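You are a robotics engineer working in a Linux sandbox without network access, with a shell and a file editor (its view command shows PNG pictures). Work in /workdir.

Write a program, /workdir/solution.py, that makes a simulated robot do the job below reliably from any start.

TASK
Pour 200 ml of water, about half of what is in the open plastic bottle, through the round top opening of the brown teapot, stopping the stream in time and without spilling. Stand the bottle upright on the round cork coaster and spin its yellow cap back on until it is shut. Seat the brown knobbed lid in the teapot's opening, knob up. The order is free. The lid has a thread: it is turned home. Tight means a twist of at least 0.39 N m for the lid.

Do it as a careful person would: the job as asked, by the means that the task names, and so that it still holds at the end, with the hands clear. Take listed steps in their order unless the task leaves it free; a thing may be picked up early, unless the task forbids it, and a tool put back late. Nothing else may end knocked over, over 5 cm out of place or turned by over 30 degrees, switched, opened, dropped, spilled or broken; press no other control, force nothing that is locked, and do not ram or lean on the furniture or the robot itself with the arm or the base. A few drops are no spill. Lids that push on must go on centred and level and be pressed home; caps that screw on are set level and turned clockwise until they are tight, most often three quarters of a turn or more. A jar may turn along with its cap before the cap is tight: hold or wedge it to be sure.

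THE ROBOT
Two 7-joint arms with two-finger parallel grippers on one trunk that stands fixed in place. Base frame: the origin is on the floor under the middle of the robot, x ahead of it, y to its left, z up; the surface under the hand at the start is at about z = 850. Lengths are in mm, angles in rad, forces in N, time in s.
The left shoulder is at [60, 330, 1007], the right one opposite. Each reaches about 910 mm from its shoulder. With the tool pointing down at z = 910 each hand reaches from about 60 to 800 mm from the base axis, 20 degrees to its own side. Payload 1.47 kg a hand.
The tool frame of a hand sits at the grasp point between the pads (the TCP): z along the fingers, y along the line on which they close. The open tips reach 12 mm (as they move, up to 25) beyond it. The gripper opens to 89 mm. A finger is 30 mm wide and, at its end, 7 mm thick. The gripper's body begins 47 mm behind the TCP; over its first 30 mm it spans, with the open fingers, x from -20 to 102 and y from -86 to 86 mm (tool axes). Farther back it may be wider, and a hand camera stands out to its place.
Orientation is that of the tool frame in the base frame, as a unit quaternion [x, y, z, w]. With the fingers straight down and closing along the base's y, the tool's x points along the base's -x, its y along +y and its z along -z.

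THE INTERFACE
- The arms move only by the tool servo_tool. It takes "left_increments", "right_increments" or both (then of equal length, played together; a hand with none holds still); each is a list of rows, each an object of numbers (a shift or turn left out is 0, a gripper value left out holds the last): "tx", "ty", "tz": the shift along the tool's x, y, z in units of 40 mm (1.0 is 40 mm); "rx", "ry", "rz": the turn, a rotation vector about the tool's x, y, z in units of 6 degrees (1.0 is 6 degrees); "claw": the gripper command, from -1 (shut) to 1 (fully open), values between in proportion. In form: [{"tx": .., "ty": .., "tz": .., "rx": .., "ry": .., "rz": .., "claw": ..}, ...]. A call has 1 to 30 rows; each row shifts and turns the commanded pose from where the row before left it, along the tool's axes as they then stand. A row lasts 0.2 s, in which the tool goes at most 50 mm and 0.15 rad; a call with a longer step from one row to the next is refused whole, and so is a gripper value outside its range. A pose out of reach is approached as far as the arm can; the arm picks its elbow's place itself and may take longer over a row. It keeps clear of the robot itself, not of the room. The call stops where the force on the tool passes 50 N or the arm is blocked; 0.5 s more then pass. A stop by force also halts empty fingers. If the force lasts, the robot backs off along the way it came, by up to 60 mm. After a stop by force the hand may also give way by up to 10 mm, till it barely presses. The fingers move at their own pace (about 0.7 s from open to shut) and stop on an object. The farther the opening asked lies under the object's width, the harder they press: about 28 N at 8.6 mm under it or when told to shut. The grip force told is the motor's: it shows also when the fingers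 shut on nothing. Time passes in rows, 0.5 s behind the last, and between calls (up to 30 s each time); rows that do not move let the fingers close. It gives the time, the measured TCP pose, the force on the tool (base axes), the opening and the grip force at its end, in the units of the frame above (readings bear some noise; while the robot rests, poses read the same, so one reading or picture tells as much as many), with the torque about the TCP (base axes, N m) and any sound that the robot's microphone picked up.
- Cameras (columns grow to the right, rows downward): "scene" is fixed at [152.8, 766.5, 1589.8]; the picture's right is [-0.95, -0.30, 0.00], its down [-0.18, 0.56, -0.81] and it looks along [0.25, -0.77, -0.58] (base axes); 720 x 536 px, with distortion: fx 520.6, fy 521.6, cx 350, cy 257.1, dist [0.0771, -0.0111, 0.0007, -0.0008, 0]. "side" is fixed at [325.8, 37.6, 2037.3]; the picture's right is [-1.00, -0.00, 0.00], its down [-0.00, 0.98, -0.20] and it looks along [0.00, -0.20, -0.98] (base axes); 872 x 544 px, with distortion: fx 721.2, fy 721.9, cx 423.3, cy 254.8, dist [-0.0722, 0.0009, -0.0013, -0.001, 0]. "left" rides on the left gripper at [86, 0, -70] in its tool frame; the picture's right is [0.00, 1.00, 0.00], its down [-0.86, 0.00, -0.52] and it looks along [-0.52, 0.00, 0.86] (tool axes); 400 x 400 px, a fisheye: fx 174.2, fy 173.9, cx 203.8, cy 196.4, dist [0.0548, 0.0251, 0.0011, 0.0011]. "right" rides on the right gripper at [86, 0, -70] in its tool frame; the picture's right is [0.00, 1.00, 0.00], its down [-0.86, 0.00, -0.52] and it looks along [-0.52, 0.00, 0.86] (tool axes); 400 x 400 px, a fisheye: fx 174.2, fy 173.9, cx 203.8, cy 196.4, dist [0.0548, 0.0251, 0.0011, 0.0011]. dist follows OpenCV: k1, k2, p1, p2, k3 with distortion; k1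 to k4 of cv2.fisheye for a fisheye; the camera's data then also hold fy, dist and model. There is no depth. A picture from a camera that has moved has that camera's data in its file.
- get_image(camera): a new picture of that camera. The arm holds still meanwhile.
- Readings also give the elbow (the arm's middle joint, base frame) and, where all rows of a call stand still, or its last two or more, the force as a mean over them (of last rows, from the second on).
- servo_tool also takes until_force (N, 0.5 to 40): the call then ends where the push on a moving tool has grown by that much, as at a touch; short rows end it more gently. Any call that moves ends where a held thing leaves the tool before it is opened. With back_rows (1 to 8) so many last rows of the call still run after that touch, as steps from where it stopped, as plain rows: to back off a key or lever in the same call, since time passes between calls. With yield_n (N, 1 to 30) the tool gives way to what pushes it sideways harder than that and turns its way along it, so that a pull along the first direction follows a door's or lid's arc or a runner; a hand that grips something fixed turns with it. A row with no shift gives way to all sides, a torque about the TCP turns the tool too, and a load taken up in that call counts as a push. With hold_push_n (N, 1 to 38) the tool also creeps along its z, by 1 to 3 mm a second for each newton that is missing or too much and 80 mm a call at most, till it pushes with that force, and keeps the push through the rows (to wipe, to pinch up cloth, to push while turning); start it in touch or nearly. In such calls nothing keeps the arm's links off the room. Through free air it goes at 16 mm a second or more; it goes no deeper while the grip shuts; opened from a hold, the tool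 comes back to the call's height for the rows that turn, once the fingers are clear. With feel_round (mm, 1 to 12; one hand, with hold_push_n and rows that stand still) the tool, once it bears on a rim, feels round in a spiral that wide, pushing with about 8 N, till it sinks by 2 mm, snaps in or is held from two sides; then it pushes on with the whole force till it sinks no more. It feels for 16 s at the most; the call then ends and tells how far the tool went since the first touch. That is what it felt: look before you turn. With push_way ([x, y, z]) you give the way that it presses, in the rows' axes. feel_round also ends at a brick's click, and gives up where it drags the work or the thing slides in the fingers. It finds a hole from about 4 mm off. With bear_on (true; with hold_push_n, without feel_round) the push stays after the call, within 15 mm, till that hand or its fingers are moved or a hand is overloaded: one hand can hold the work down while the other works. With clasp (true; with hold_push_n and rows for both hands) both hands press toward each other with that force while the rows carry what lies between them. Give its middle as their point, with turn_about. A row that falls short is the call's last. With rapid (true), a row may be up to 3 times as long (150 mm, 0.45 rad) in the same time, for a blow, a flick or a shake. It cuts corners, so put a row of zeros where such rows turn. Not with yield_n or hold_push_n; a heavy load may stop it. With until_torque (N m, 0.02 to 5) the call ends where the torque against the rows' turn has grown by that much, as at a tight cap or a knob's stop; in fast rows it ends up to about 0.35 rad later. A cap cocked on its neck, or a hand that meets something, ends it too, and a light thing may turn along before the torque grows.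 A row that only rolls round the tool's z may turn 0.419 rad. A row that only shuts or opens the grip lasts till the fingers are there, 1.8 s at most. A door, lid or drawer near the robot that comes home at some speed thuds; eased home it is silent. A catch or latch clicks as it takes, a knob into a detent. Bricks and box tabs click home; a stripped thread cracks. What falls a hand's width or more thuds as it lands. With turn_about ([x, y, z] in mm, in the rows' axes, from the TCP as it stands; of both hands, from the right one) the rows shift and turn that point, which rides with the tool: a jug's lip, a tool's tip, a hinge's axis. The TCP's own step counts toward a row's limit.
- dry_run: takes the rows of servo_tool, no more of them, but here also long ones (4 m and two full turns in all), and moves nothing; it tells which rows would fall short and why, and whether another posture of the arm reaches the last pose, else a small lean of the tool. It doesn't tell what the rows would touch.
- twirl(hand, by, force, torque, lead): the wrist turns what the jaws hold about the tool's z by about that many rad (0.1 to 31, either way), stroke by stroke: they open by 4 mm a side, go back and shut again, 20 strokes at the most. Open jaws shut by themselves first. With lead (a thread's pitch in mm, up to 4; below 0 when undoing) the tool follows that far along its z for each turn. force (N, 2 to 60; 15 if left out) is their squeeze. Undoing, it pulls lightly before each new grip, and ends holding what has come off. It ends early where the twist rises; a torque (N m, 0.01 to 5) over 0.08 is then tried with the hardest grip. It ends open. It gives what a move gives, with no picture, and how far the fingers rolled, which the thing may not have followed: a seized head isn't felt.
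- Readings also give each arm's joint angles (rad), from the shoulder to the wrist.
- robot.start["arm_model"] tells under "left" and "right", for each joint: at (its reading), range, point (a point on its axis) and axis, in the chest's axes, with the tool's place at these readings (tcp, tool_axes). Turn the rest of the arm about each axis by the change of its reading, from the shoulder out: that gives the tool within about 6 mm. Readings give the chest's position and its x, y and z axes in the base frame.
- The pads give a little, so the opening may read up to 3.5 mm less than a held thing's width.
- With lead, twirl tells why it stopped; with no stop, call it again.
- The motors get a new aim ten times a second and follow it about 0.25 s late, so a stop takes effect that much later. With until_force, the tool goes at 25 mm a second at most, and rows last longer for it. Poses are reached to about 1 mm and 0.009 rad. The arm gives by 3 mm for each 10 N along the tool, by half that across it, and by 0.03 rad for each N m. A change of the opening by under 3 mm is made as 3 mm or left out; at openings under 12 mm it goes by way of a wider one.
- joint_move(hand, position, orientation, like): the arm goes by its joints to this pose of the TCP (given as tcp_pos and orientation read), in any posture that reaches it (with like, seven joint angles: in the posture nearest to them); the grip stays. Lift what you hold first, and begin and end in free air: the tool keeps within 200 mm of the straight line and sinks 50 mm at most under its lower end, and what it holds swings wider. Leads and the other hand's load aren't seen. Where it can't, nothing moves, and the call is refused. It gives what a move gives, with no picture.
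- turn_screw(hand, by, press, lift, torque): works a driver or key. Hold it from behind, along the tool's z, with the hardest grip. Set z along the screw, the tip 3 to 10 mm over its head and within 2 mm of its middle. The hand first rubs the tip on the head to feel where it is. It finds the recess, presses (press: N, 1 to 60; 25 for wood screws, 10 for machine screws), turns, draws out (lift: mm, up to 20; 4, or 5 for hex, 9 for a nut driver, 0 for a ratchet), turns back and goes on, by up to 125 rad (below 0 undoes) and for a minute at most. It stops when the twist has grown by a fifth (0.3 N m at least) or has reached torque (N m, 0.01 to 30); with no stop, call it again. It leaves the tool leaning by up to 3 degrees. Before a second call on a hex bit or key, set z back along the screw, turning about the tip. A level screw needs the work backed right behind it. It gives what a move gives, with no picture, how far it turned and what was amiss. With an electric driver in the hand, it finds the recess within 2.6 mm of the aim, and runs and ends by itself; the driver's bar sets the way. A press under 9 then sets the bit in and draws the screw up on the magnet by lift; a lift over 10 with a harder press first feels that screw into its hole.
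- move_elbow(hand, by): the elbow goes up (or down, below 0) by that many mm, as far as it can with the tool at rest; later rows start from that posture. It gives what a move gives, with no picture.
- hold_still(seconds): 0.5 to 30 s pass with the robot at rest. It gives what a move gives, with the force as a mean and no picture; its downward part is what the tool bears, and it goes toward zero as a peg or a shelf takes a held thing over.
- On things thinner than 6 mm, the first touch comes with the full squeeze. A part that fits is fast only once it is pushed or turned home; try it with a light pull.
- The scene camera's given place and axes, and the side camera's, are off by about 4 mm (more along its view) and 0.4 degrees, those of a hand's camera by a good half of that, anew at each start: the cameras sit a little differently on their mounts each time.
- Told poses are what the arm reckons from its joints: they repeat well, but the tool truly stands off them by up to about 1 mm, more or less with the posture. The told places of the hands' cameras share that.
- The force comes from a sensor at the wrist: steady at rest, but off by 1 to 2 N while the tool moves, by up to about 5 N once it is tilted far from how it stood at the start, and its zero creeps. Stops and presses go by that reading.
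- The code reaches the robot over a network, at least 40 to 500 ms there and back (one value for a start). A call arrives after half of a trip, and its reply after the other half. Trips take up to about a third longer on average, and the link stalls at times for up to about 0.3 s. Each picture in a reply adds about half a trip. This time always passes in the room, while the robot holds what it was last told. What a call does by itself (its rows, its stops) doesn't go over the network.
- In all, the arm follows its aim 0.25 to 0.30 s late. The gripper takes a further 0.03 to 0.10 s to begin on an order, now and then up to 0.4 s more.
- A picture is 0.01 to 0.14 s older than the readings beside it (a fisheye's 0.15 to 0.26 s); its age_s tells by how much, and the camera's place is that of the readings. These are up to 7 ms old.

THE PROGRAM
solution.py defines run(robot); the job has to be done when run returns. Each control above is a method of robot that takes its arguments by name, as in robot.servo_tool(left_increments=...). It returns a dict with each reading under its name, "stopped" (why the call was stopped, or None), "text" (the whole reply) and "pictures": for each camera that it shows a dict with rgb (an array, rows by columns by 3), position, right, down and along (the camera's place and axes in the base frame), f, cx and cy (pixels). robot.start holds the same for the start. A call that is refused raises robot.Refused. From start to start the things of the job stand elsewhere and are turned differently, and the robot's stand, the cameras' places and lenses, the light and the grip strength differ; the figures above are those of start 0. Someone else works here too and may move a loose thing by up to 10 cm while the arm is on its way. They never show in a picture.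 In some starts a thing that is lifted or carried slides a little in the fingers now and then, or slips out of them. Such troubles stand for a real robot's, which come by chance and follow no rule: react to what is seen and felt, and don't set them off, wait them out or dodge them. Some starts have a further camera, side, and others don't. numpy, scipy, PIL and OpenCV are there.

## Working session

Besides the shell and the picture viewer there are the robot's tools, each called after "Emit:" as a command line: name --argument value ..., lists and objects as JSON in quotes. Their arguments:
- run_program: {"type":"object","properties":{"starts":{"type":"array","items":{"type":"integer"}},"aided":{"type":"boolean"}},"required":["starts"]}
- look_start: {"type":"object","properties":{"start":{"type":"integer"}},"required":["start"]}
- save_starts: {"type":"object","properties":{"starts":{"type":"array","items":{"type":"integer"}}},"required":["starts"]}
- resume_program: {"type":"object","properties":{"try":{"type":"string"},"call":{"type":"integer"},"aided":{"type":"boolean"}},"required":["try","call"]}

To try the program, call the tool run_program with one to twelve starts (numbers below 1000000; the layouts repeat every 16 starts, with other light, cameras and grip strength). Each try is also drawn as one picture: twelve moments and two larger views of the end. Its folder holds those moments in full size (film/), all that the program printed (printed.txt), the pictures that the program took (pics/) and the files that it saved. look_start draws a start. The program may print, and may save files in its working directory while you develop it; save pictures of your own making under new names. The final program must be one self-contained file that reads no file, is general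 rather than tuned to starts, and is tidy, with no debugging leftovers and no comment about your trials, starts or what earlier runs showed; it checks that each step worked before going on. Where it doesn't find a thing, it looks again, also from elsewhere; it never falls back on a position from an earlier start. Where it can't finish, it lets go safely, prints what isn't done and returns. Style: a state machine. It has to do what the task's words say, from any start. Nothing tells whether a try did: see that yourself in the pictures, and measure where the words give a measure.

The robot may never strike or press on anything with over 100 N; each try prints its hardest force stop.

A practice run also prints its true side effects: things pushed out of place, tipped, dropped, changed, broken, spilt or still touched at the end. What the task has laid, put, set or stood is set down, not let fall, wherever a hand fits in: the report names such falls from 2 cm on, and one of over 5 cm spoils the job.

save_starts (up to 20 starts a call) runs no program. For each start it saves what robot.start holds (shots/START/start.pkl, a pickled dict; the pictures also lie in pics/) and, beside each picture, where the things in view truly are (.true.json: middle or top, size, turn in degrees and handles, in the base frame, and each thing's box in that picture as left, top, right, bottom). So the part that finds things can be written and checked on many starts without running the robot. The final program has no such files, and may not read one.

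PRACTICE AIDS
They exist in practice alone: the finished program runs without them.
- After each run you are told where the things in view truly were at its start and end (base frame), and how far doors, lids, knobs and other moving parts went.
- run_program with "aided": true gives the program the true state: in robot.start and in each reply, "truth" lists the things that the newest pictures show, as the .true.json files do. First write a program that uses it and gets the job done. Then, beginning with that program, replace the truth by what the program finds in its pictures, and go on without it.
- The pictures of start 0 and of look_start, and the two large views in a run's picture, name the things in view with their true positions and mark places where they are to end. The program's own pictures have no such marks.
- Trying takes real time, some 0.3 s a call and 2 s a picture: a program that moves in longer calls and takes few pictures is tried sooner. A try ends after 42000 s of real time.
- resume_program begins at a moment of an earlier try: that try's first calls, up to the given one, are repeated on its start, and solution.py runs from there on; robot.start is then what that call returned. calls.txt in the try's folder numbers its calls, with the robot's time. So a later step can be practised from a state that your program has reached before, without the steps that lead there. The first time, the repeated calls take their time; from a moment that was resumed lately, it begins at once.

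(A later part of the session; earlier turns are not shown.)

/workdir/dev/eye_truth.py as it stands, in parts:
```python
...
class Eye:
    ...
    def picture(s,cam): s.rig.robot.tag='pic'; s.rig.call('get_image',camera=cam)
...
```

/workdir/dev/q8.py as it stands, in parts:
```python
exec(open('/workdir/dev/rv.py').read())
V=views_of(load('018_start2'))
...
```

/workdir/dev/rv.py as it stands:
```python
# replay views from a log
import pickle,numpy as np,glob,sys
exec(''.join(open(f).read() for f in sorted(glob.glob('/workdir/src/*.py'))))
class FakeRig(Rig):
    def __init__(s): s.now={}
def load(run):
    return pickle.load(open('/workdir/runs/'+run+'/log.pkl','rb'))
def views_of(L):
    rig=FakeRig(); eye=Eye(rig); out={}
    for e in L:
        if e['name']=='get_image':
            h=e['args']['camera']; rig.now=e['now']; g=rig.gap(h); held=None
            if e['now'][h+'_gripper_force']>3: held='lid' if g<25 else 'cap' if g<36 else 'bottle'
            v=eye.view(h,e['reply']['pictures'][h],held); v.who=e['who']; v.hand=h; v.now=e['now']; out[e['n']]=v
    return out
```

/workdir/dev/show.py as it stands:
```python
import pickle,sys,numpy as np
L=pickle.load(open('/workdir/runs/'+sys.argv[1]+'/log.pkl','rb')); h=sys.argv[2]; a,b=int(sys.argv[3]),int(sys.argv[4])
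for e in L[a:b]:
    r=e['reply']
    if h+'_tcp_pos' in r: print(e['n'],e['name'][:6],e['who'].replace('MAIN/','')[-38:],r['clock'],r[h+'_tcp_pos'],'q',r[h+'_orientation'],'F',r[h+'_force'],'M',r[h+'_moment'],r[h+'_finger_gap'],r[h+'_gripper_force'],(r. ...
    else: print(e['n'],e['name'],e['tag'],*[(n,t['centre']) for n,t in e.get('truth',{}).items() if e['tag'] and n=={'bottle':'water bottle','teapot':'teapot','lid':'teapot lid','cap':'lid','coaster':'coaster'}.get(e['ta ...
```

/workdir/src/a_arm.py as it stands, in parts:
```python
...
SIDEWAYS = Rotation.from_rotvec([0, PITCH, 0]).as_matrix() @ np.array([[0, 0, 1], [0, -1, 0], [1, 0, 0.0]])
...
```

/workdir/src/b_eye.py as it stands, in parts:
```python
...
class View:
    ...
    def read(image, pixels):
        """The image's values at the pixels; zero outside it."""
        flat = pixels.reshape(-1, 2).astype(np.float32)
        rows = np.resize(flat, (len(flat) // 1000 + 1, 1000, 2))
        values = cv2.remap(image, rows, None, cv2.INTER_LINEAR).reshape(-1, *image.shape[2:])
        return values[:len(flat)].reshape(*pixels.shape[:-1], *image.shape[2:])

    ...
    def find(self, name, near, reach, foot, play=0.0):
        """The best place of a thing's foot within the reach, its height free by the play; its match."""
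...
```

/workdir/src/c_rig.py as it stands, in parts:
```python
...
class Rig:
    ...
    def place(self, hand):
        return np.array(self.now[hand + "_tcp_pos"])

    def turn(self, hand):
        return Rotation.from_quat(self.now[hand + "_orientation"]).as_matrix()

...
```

```bash
cd /workdir && awk '$1>=105 && $1<=185' runs/023_start10/fits.txt; python3 dev/show.py 023_start10 right 110 175 | grep -v get_image | cut -c1-175
```

```text
116 stand_bottle/carry_bottle/check_bottle/height_of_grip ring from the side [10.0, 4.8, -130.2] 0.46 7.0
117 stand_bottle coaster [338.8, 154.2, 850.0] 0.84 1.8
119 stand_bottle/lower_bottle/check_bottle/height_of_grip ring from the side [0.0, 3.1, -131.1] 0.42 5.9
123 stand_bottle/check_standing ring from the side [309.5, 168.4, 853.0] 0.78 33.7
128 survey/pick_out/still_on_coaster/<genexpr>/shows bottle [327.2, 144.9, 856.0] 0.17 14.2
128 survey/pick_out/still_on_coaster/<genexpr>/shows ring from aslant [327.2, 140.4, 856.0] 0.0 17.0
128 survey/pick_out/still_on_coaster/<genexpr>/shows bottle [329.1, 150.9, 856.0] 0.29 10.2
128 survey/pick_out/still_on_coaster/<genexpr>/shows ring from aslant [327.2, 159.4, 856.0] 0.31 13.9
128 survey/pick_out/still_on_coaster/<genexpr>/shows bottle [327.2, 144.5, 856.0] 0.19 14.4
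128 survey/pick_out/still_on_coaster/<genexpr>/shows ring from aslant [327.2, 140.4, 856.0] 0.0 17.0
128 search 3 views bottle [107.3, 376.0] 1.0 0.94
130 survey/pick_out/still_on_coaster/<genexpr>/shows bottle [327.2, 144.9, 856.0] 0.17 14.2
130 survey/pick_out/still_on_coaster/<genexpr>/shows ring from aslant [327.2, 140.4, 856.0] 0.0 17.0
130 survey/pick_out/still_on_coaster/<genexpr>/shows bottle [329.1, 150.9, 856.0] 0.29 10.2
130 survey/pick_out/still_on_coaster/<genexpr>/shows ring from aslant [327.2, 159.4, 856.0] 0.31 13.9
130 survey/pick_out/still_on_coaster/<genexpr>/shows bottle [327.2, 144.5, 856.0] 0.19 14.4
130 survey/pick_out/still_on_coaster/<genexpr>/shows ring from aslant [327.2, 140.4, 856.0] 0.0 17.0
130 survey/pick_out/still_on_coaster/<genexpr>/shows bottle [327.2, 164.4, 856.0] 0.12 17.0
130 survey/pick_out/still_on_coaster/<genexpr>/shows ring from aslant [327.2, 160.4, 856.0] 0.14 14.4
130 search 4 views bottle [105.8, -175.9] 1.0 0.96
132 survey/pick_out/still_on_coaster/<genexpr>/shows bottle [327.2, 144.9, 856.0] 0.17 14.2
132 survey/pick_out/still_on_coaster/<genexpr>/shows ring from aslant [327.2, 140.4, 856.0] 0.0 17.0
132 survey/pick_out/still_on_coaster/<genexpr>/shows bottle [329.1, 150.9, 856.0] 0.29 10.2
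132 survey/pick_out/still_on_coaster/<genexpr>/shows ring from aslant [327.2, 159.4, 856.0] 0.31 13.9
132 survey/pick_out/still_on_coaster/<genexpr>/shows bottle [327.2, 144.5, 856.0] 0.19 14.4
132 survey/pick_out/still_on_coaster/<genexpr>/shows ring from aslant [327.2, 140.4, 856.0] 0.0 17.0
132 survey/pick_out/still_on_coaster/<genexpr>/shows bottle [327.2, 164.4, 856.0] 0.12 17.0
132 survey/pick_out/still_on_coaster/<genexpr>/shows ring from aslant [327.2, 160.4, 856.0] 0.14 14.4
132 survey/pick_out/still_on_coaster/<genexpr>/shows bottle [327.2, 164.4, 856.0] 0.34 17.0
132 survey/pick_out/still_on_coaster/<genexpr>/shows ring from aslant [327.2, 140.4, 856.0] 0.0 17.0
132 search 5 views bottle [105.8, -175.9] 1.0 0.9
134 survey/pick_out/still_on_coaster/<genexpr>/shows bottle [327.2, 144.9, 856.0] 0.17 14.2
134 survey/pick_out/still_on_coaster/<genexpr>/shows ring from aslant [327.2, 140.4, 856.0] 0.0 17.0
134 survey/pick_out/still_on_coaster/<genexpr>/shows bottle [329.1, 150.9, 856.0] 0.29 10.2
134 survey/pick_out/still_on_coaster/<genexpr>/shows ring from aslant [327.2, 159.4, 856.0] 0.31 13.9
134 survey/pick_out/still_on_coaster/<genexpr>/shows bottle [327.2, 144.5, 856.0] 0.19 14.4
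134 survey/pick_out/still_on_coaster/<genexpr>/shows ring from aslant [327.2, 140.4, 856.0] 0.0 17.0
134 survey/pick_out/still_on_coaster/<genexpr>/shows bottle [327.2, 164.4, 856.0] 0.12 17.0
134 survey/pick_out/still_on_coaster/<genexpr>/shows ring from aslant [327.2, 160.4, 856.0] 0.14 14.4
134 survey/pick_out/still_on_coaster/<genexpr>/shows bottle [327.2, 164.4, 856.0] 0.34 17.0
134 survey/pick_out/still_on_coaster/<genexpr>/shows ring from aslant [327.2, 140.4, 856.0] 0.0 17.0
134 survey/pick_out/still_on_coaster/<genexpr>/shows bottle [341.1, 154.3, 856.0] 0.09 2.7
134 survey/pick_out/still_on_coaster/<genexpr>/shows ring from aslant [328.8, 164.1, 856.0] 0.12 15.7
134 search 6 views bottle [106.1, -175.2] 1.0 0.88
134 survey/pick_out/still_on_coaster/<genexpr>/shows bottle [327.2, 144.9, 856.0] 0.17 14.2
134 survey/pick_out/still_on_coaster/<genexpr>/shows ring from aslant [327.2, 140.4, 856.0] 0.0 17.0
134 survey/pick_out/still_on_coaster/<genexpr>/shows bottle [329.1, 150.9, 856.0] 0.29 10.2
134 survey/pick_out/still_on_coaster/<genexpr>/shows ring from aslant [327.2, 159.4, 856.0] 0.31 13.9
134 survey/pick_out/still_on_coaster/<genexpr>/shows bottle [327.2, 144.5, 856.0] 0.19 14.4
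134 survey/pick_out/still_on_coaster/<genexpr>/shows ring from aslant [327.2, 140.4, 856.0] 0.0 17.0
134 survey/pick_out/still_on_coaster/<genexpr>/shows bottle [327.2, 164.4, 856.0] 0.12 17.0
134 survey/pick_out/still_on_coaster/<genexpr>/shows ring from aslant [327.2, 160.4, 856.0] 0.14 14.4
134 survey/pick_out/still_on_coaster/<genexpr>/shows bottle [327.2, 164.4, 856.0] 0.34 17.0
134 survey/pick_out/still_on_coaster/<genexpr>/shows ring from aslant [327.2, 140.4, 856.0] 0.0 17.0
134 survey/pick_out/still_on_coaster/<genexpr>/shows bottle [341.1, 154.3, 856.0] 0.09 2.7
134 survey/pick_out/still_on_coaster/<genexpr>/shows ring from aslant [328.8, 164.1, 856.0] 0.12 15.7
134 search 6 views bottle [106.1, -175.2] 1.0 0.88
138 take_bottle/grasp_bottle ring from aslant [79.8, -163.9, 850.0] 0.09 28.6
143 search 4 views bottle [320.9, 164.0] 1.0 0.54
146 take_bottle/grasp_bottle ring from aslant [324.0, 161.4, 856.0] 0.51 4.1
148 take_bottle/grasp_bottle ring from aslant [322.3, 159.0, 856.0] 0.76 2.9
150 take_bottle/grasp_bottle ring from the side [313.6, 166.7, 853.7] 0.85 11.6
152 take_bottle/grasp_bottle ring from the side [319.4, 163.2, 855.1] 0.86 4.6
154 take_bottle/grasp_bottle ring from the side [320.2, 162.6, 854.4] 0.9 3.6
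159 take_bottle/check_bottle/height_of_grip ring from the side [10.0, 2.5, -105.6] 0.88 5.6
161 stand_bottle/carry_bottle/check_bottle/height_of_grip ring from the side [10.0, 1.7, -105.3] 0.87 5.3
162 stand_bottle coaster [337.0, 150.7, 850.0] 0.83 2.8
164 stand_bottle/lower_bottle/check_bottle/height_of_grip ring from the side [10.0, 1.9, -105.3] 0.88 5.3
168 stand_bottle/check_standing ring from the side [331.1, 155.2, 854.3] 0.84 8.6
168 stand_bottle/check_standing coaster under the bottle [341.0, 149.8, 850.0] 0.63 3.2
174 take_lid/pinch/centre_on lid [341.5, -181.9, 850.0] 0.85 6.9
176 take_lid/pinch/centre_on lid [336.7, -186.0, 850.0] 0.84 0.5
178 take_lid/pinch lid [336.8, -186.6, 850.0] 0.84 3.5
181 take_lid/pinch lid [336.1, -186.2, 850.0] 0.84 3.7
110 hold_s pour/dose/weigh_at_rest/weigh 131.7 [454.7, -242.9, 1010.1] q [-0.62, -0.387, 0.065, 0.679] F [1.4, 2.7, -6.6] M [0.56, 0.28, 0.41] 56.4 15.7  
111 servo_ pour/dose/weigh_at_rest/tip 132.6 [454.5, -243.4, 1008.4] q [-0.62, -0.38, 0.065, 0.684] F [1.2, 3.2, -6.6] M [0.55, 0.29, 0.42] 56.4 15.4  
112 hold_s pour/dose/weigh_at_rest/weigh 133.6 [454.6, -243.8, 1009.1] q [-0.62, -0.38, 0.065, 0.684] F [1.3, 2.9, -6.4] M [0.53, 0.27, 0.41] 56.4 15.8  
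113 servo_ pour/move 135.5 [454.6, -243.3, 1109.0] q [-0.598, -0.427, 0.01, 0.679] F [1.4, 2.5, -6.9] M [0.58, 0.3, 0.4] 56.4 15.6  
114 servo_ pour/move 138.5 [454.0, -244.3, 1108.8] q [0.379, 0.654, 0.327, -0.567] F [1.7, 2.4, -6.4] M [0.5, 0.31, 0.39] 56.4 15.2  
115 servo_ stand_bottle/carry_bottle/move 142.8 [342.2, 150.2, 1109.4] q [0.196, 0.729, 0.171, -0.633] F [0.9, 3.0, -6.5] M [0.26, 0.54, 0.47] 56.4 15.2  
118 servo_ stand_bottle/lower_bottle/move 145.1 [343.6, 150.2, 1006.5] q [0.191, 0.731, 0.167, -0.634] F [0.9, 3.1, -6.4] M [0.23, 0.52, 0.46] 56.4 15.7  
120 servo_ stand_bottle/lower_bottle/touch_down 150.7 [343.6, 150.3, 975.9] q [0.194, 0.73, 0.169, -0.632] F [0.7, 2.9, -4.1] M [0.25, 0.53, 0.43] 56.4 15.4 stopped in row 24 
121 servo_ stand_bottle/lower_bottle/let_go/jaws 151.9 [343.6, 150.3, 975.9] q [0.194, 0.73, 0.169, -0.632] F [0.8, 2.9, -4.2] M [0.27, 0.56, 0.44] 88.8 0.1  
122 servo_ stand_bottle/lower_bottle/let_go/move 153.7 [403.3, 114.5, 975.9] q [0.196, 0.727, 0.174, -0.635] F [0.8, 3.1, -4.5] M [0.29, 0.59, 0.47] 88.8 0.1  
124 servo_ recover/rise/move 155.0 [405.4, 115.7, 1001.1] q [0.197, 0.729, 0.167, -0.634] F [0.8, 3.0, -4.4] M [0.27, 0.58, 0.45] 88.8 0.0  
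125 servo_ recover/rise/move 157.0 [367.7, 67.7, 1190.2] q [0.193, 0.729, 0.169, -0.635] F [0.6, 3.3, -4.7] M [0.29, 0.61, 0.47] 88.8 0.0  
129 joint_ survey/perch/swing_to/swing 161.6 [329.8, -145.3, 1290.5] q [0.258, 0.966, 0.0, -0.001] F [-0.6, 0.1, 0.0] M [-0.01, -0.11, -0.01] 88.8 0.1  
131 joint_ survey/perch/swing_to/swing 167.9 [259.8, -569.9, 1289.8] q [0.707, -0.707, 0.0, 0.0] F [-0.2, 0.0, 0.1] M [-0.01, -0.04, -0.01] 88.8 0.0  
133 joint_ survey/perch/swing_to/swing 173.5 [260.0, -569.7, 1289.8] q [0.708, -0.706, 0.0, 0.0] F [-0.2, 0.1, 0.0] M [0.0, -0.05, 0.0] 88.8 0.1  
135 joint_ take_bottle/park/perch/swing_to/swing 182.1 [260.1, -569.6, 1289.8] q [0.708, -0.706, 0.0, 0.0] F [-0.3, 0.2, 0.0] M [-0.03, -0.07, -0.01] 88.8 0.1  
136 servo_ take_bottle/grasp_bottle/jaws 182.9 [260.0, -569.7, 1289.8] q [0.708, -0.707, 0.0, 0.0] F [-0.3, 0.1, 0.1] M [-0.01, -0.07, -0.01] 88.8 0.1  
137 joint_ ake_bottle/grasp_bottle/swing_to/swing 187.8 [201.1, -230.0, 1169.8] q [0.195, 0.729, 0.17, -0.634] F [0.6, 3.1, -4.4] M [0.28, 0.58, 0.45] 88.8 0.1  
142 joint_ survey/perch/swing_to/swing 190.3 [330.2, -145.1, 1290.2] q [0.0, 1.0, -0.002, 0.0] F [-0.4, 0.0, -0.1] M [0.0, -0.07, 0.0] 88.8 0.1  
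144 servo_ take_bottle/grasp_bottle/jaws 192.9 [330.1, -145.0, 1289.9] q [0.0, 1.0, -0.002, -0.001] F [0.0, -0.1, 0.0] M [0.01, -0.02, -0.01] 88.8 0.1  
145 joint_ ake_bottle/grasp_bottle/swing_to/swing 196.1 [416.5, 108.9, 1170.5] q [0.195, 0.729, 0.168, -0.634] F [0.7, 3.4, -4.5] M [0.27, 0.59, 0.49] 88.8 0.1  
147 servo_ take_bottle/grasp_bottle/move 198.2 [406.2, 114.3, 1060.3] q [0.198, 0.728, 0.172, -0.633] F [0.7, 2.9, -4.6] M [0.3, 0.6, 0.45] 88.8 0.1  
149 servo_ take_bottle/grasp_bottle/move 200.4 [388.0, 121.3, 962.9] q [0.196, 0.731, 0.169, -0.631] F [1.1, 2.4, -1.3] M [0.14, 0.29, 0.4] 88.8 0.1  
151 servo_ take_bottle/grasp_bottle/move 202.1 [356.9, 141.2, 959.6] q [0.193, 0.727, 0.172, -0.636] F [1.0, 2.9, -4.4] M [0.28, 0.58, 0.47] 88.8 0.0  
153 servo_ take_bottle/grasp_bottle/move 203.8 [328.1, 158.5, 961.4] q [0.194, 0.729, 0.171, -0.633] F [0.9, 3.4, -4.6] M [0.29, 0.6, 0.51] 88.8 0.1  
155 servo_ take_bottle/grasp_bottle/move 205.1 [327.5, 159.0, 961.2] q [0.196, 0.728, 0.168, -0.635] F [1.0, 3.1, -4.8] M [0.32, 0.64, 0.49] 88.8 0.1  
156 servo_ take_bottle/grasp_bottle/grip/jaws 206.8 [327.4, 158.5, 960.4] q [0.196, 0.728, 0.169, -0.635] F [1.2, 3.1, -4.6] M [0.32, 0.65, 0.47] 56.4 15.7  
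157 servo_ take_bottle/move 208.3 [327.6, 158.1, 973.7] q [0.196, 0.728, 0.169, -0.635] F [0.6, 3.1, -6.8] M [0.29, 0.6, 0.45] 56.4 14.9  
158 servo_ take_bottle/move 210.5 [327.6, 158.2, 1108.8] q [0.195, 0.73, 0.17, -0.632] F [0.6, 2.9, -6.8] M [0.28, 0.59, 0.43] 56.4 15.0  
160 servo_ stand_bottle/carry_bottle/move 211.8 [343.1, 149.9, 1108.1] q [0.195, 0.73, 0.17, -0.632] F [0.5, 3.2, -6.8] M [0.28, 0.59, 0.47] 56.4 15.5  
163 servo_ stand_bottle/lower_bottle/move 214.3 [343.7, 149.9, 986.1] q [0.196, 0.729, 0.168, -0.634] F [0.8, 3.1, -6.6] M [0.26, 0.57, 0.47] 56.4 15.3  
165 servo_ stand_bottle/lower_bottle/touch_down 219.4 [344.0, 149.9, 960.3] q [0.196, 0.728, 0.168, -0.635] F [0.6, 3.0, -4.6] M [0.32, 0.66, 0.45] 56.4 15.5 stopped in row 21
166 servo_ stand_bottle/lower_bottle/let_go/jaws 220.6 [344.0, 149.9, 960.3] q [0.196, 0.728, 0.168, -0.635] F [0.6, 3.2, -4.7] M [0.29, 0.6, 0.45] 88.8 0.1  
167 servo_ stand_bottle/lower_bottle/let_go/move 222.4 [404.4, 115.5, 960.6] q [0.193, 0.73, 0.171, -0.634] F [0.6, 3.0, -4.5] M [0.29, 0.59, 0.45] 88.8 0.0  
169 servo_ stand_bottle/check_standing/rise/move 223.9 [404.6, 115.3, 985.7] q [0.196, 0.729, 0.168, -0.634] F [0.6, 3.2, -4.5] M [0.29, 0.58, 0.47] 88.8 0.1  
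170 servo_ stand_bottle/check_standing/rise/move 225.9 [404.2, 113.5, 1189.9] q [0.193, 0.731, 0.169, -0.632] F [0.9, 3.0, -4.5] M [0.28, 0.57, 0.45] 88.8 0.0  
171 servo_ take_lid/pinch/jaws 226.9 [404.3, 113.5, 1189.7] q [0.193, 0.73, 0.17, -0.633] F [0.8, 3.1, -4.4] M [0.27, 0.57, 0.46] 60.0 0.0  
172 joint_ take_lid/pinch/swing_to/swing 231.8 [336.1, -187.0, 1190.4] q [1.0, 0.0, -0.001, 0.0] F [-0.3, 0.2, 0.2] M [-0.03, -0.05, -0.01] 60.0 0.1  
173 servo_ take_lid/pinch/centre_on/move 234.1 [336.8, -185.4, 969.6] q [1.0, 0.002, -0.002, 0.001] F [-0.7, -0.2, 0.2] M [0.03, -0.13, 0.0] 60.0 0.2  
```

View /workdir/runs/023_start10/film.png

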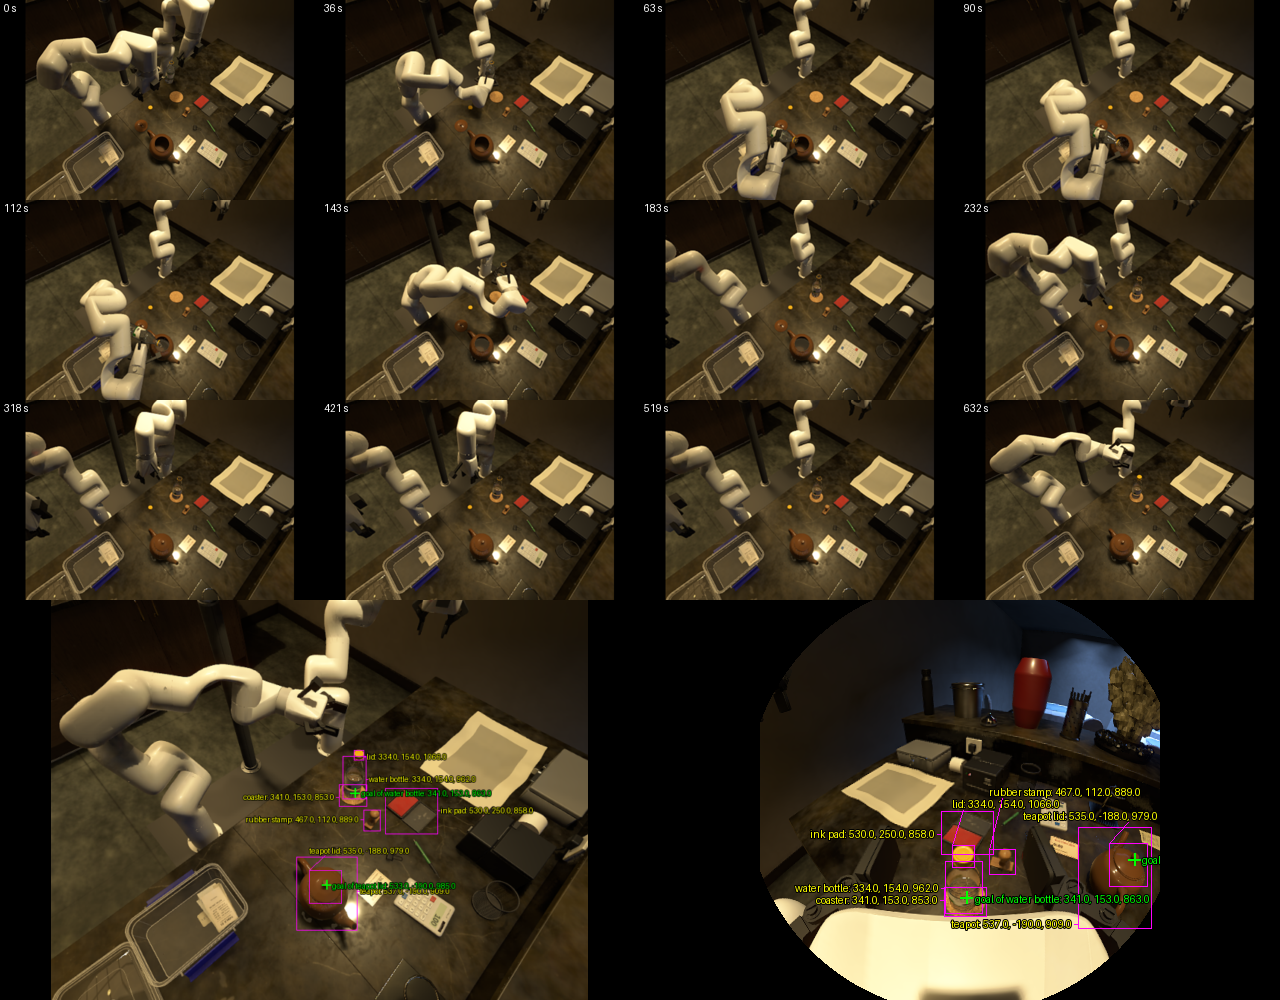

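```bash
cd /workdir && cat > dev/q9.py <<'E'
exec(open('/workdir/dev/rv.py').read())
ims=[]
for run in sys.argv[1:]:
    V=views_of(load(run)); rig=FakeRig(); o=[]
    for n,v in V.items():
        if 'check_bottle' not in v.who: continue
        rig.now=v.now; level=SIDEWAYS@rig.turn('right').T; u=copy.copy(v); u.origin,u.axes=level@(v.origin-rig.place('right')),v.axes@level.T
        p,m=u.find('ring from the side',[12,0],25,-115,35); o.append('%d:(%.0f %.0f %.0f) %.2f'%(n,*p,m))
        if run=='023_start10': im=v.picture['rgb'].copy(); cv2.putText(im,str(n),(5,15),0,.5,(255,255,255)); ims.append(im)
    print(run,' '.join(o))
if ims:
    ims=[ims[i] for i in (0,1,2,4,6,8,9,10)]
    cv2.imwrite('v/a.png',np.vstack([np.hstack(ims[i:i+4]) for i in (0,4)])[...,::-1])
E
OMP_NUM_THREADS=1 python3 dev/q9.py 023_start10 023_start11 023_start7 018_start7 018_start2 018_start4 018_start1 023_start14; python3 dev/show.py 023_start10 left 200 385 | grep -E "set_cap/(touch|cap_is|work)|put_back/touch|turn_cap/work" | cut -c1-170;  python3 dev/show.py 023_start11 left 190 385 | grep -E "set_cap/(touch|cap_is|work)|put_back/touch|turn_cap/work" | cut -c1-170
```

```text
023_start10 28:(14 2 -107) 0.89 31:(-11 3 -118) 0.68 34:(-11 3 -117) 0.67 56:(-11 3 -118) 0.63 63:(37 14 -142) 0.64 70:(35 -2 -141) 0.63 77:(37 -2 -141) 0.63 84:(34 10 -142) 0.61 91:(37 11 -142) 0.63 116:(-11 2 -117) 0.67 119:(-12 3 -122) 0.67 159:(16 2 -106) 0.90 161:(16 2 -106) 0.89 164:(16 2 -106) 0.90 250:(17 2 -106) 0.92 310:(19 3 -107) 0.91
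023_start11 28:(22 -0 -109) 0.91 31:(16 1 -109) 0.90 34:(15 1 -109) 0.91 56:(14 1 -109) 0.91 63:(14 1 -109) 0.90 70:(14 0 -109) 0.90 77:(14 1 -109) 0.90 84:(16 1 -109) 0.89 91:(14 0 -109) 0.88 116:(17 -0 -111) 0.92 119:(18 -1 -111) 0.93 207:(20 -0 -109) 0.91
023_start7 28:(16 -1 -109) 0.91 31:(-1 -1 -121) 0.72 34:(2 1 -122) 0.69 56:(37 -1 -138) 0.69 63:(37 -2 -139) 0.68 70:(37 -2 -139) 0.72 77:(37 -4 -139) 0.67 84:(37 -2 -139) 0.63 91:(37 -3 -139) 0.63 115:(2 -2 -121) 0.75 118:(0 -2 -121) 0.75
018_start7 58:(12 -0 -108) 0.90 61:(29 5 -121) 0.77 64:(32 5 -121) 0.78 86:(37 -4 -123) 0.79 93:(37 -4 -123) 0.80 100:(21 2 -120) 0.80 107:(22 2 -120) 0.81 114:(27 4 -121) 0.80 121:(28 5 -121) 0.77 150:(1 -1 -117) 0.74 153:(1 -1 -117) 0.76
018_start2 28:(13 -1 -104) 0.91 31:(18 -3 -104) 0.86 34:(20 -3 -104) 0.87 56:(21 -3 -104) 0.86 63:(13 1 -104) 0.86 70:(10 -0 -105) 0.90 77:(10 -0 -104) 0.90 84:(10 0 -104) 0.89 91:(10 1 -104) 0.87 121:(10 0 -104) 0.92 124:(10 1 -104) 0.92 229:(11 -0 -105) 0.92
018_start4 35:(10 2 -103) 0.88 38:(29 -2 -103) 0.89 41:(11 2 -103) 0.85 63:(11 2 -104) 0.88 70:(9 2 -105) 0.89 77:(8 2 -105) 0.90 84:(8 2 -105) 0.89 91:(31 1 -104) 0.85 98:(27 0 -104) 0.87 121:(8 1 -104) 0.91 124:(10 2 -105) 0.92
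018_start1 28:(22 0 -110) 0.95 31:(24 -2 -110) 0.83 34:(28 -3 -110) 0.88 56:(31 -4 -110) 0.86 63:(30 -4 -110) 0.86 70:(31 -4 -110) 0.87 77:(17 0 -109) 0.88 84:(16 -1 -109) 0.90 91:(27 1 -110) 0.87 115:(19 -1 -109) 0.89 118:(14 -1 -108) 0.88
023_start14 28:(11 2 -100) 0.88 31:(17 0 -102) 0.84 34:(7 3 -103) 0.82 56:(5 2 -102) 0.86 63:(5 3 -102) 0.86 70:(8 3 -102) 0.85 77:(7 4 -103) 0.85 84:(9 4 -102) 0.83 91:(9 4 -102) 0.85 119:(8 2 -104) 0.89 122:(8 2 -104) 0.90
247 servo_ set_cap/touch_down 379.0 [336.8, 155.7, 1079.4] q [0.793, 0.609, 0.0, 0.001] F [-0.6, 0.2, 1.1] M [-0.09, 0.09, 0.01] 30.8 26.4  
259 servo_ recover/put_back/touch_down 406.1 [280.4, -51.3, 875.2] q [0.992, -0.13, 0.001, -0.002] F [0.0, -0.2, 0.9] M [0.04, -0.02, 0.01] 30.8 25.9 stopped in row 14 (l
307 servo_ set_cap/touch_down 480.7 [335.1, 153.5, 1080.9] q [0.091, 0.996, 0.0, 0.001] F [-0.2, 0.3, 2.8] M [0.03, 0.08, -0.02] 30.8 27.9  
319 servo_ recover/put_back/touch_down 507.7 [275.7, -50.9, 875.0] q [-0.301, 0.954, 0.0, -0.001] F [-0.1, -0.4, 0.8] M [0.03, -0.02, 0.0] 30.8 28.0 stopped in row 13 (le
364 servo_ set_cap/touch_down 579.2 [336.2, 154.6, 1088.8] q [-0.087, 0.996, -0.001, -0.001] F [-0.6, -0.2, 0.8] M [0.11, -0.03, 0.02] 31.2 27.8 stopped in row 16 (left h
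365 servo_ set_cap/cap_is_caught 580.2 [333.0, 154.9, 1088.9] q [-0.088, 0.996, -0.001, 0.002] F [2.9, 0.2, -0.1] M [0.12, -0.22, 0.04] 31.2 27.7  
366 servo_ set_cap/cap_is_caught 581.0 [335.0, 153.7, 1088.7] q [-0.087, 0.996, 0.001, -0.001] F [1.2, 1.4, 0.6] M [0.15, -0.07, -0.01] 31.2 28.0  
367 servo_ set_cap/cap_is_caught 582.0 [339.2, 154.7, 1089.3] q [-0.085, 0.996, 0.0, -0.006] F [-3.9, -0.2, 1.2] M [0.04, 0.21, -0.01] 31.2 28.0  
368 servo_ set_cap/cap_is_caught 582.9 [337.5, 155.0, 1088.9] q [-0.086, 0.996, -0.002, 0.0] F [-3.2, -0.1, 2.6] M [0.11, 0.2, 0.01] 31.2 28.1  
374 twirl turn_cap/work 614.6 [336.9, 155.0, 1086.4] q [0.142, 0.99, -0.005, 0.0] F [-0.4, -0.2, 0.4] M [0.04, -0.06, 0.0] 47.6 0.1 the twist at the wrist rose to the tor
204 servo_ set_cap/touch_down 296.4 [194.9, 232.5, 1079.8] q [0.939, -0.344, 0.001, 0.0] F [0.0, 0.4, -0.2] M [-0.06, 0.02, 0.0] 30.8 25.8  
216 servo_ recover/put_back/touch_down 323.3 [279.3, 0.6, 875.2] q [0.999, 0.042, -0.001, 0.002] F [-0.1, 0.6, 0.1] M [-0.08, 0.0, 0.01] 30.8 25.5 stopped in row 13 (left
263 servo_ set_cap/touch_down 398.3 [195.8, 233.6, 1086.4] q [-0.545, 0.838, -0.001, -0.002] F [-0.4, -0.2, 0.1] M [-0.03, 0.01, 0.01] 31.1 28.3 stopped in row 17 (left h
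264 servo_ set_cap/cap_is_caught 399.3 [194.4, 230.6, 1086.4] q [-0.546, 0.838, 0.001, 0.005] F [1.8, 3.9, 0.5] M [0.06, 0.1, 0.0] 31.1 27.9  
265 servo_ set_cap/cap_is_caught 400.1 [195.4, 232.2, 1086.2] q [-0.546, 0.838, -0.001, 0.0] F [1.3, 1.7, 0.1] M [0.15, 0.02, -0.01] 31.1 27.9  
266 servo_ set_cap/cap_is_caught 401.1 [197.0, 237.1, 1086.6] q [-0.545, 0.838, -0.006, -0.006] F [-2.2, -4.1, 0.2] M [-0.3, 0.18, -0.02] 31.1 27.6  
267 servo_ set_cap/cap_is_caught 401.9 [196.3, 234.1, 1086.3] q [-0.545, 0.838, -0.001, -0.001] F [-1.3, -1.3, 1.3] M [-0.35, 0.08, -0.01] 31.1 28.5  
272 twirl turn_cap/work 432.5 [197.2, 234.7, 1086.4] q [-0.302, 0.953, 0.003, 0.0] F [0.0, 0.4, 0.0] M [-0.05, 0.02, -0.01] 46.4 0.0 the twist at the wrist rose to the to
```

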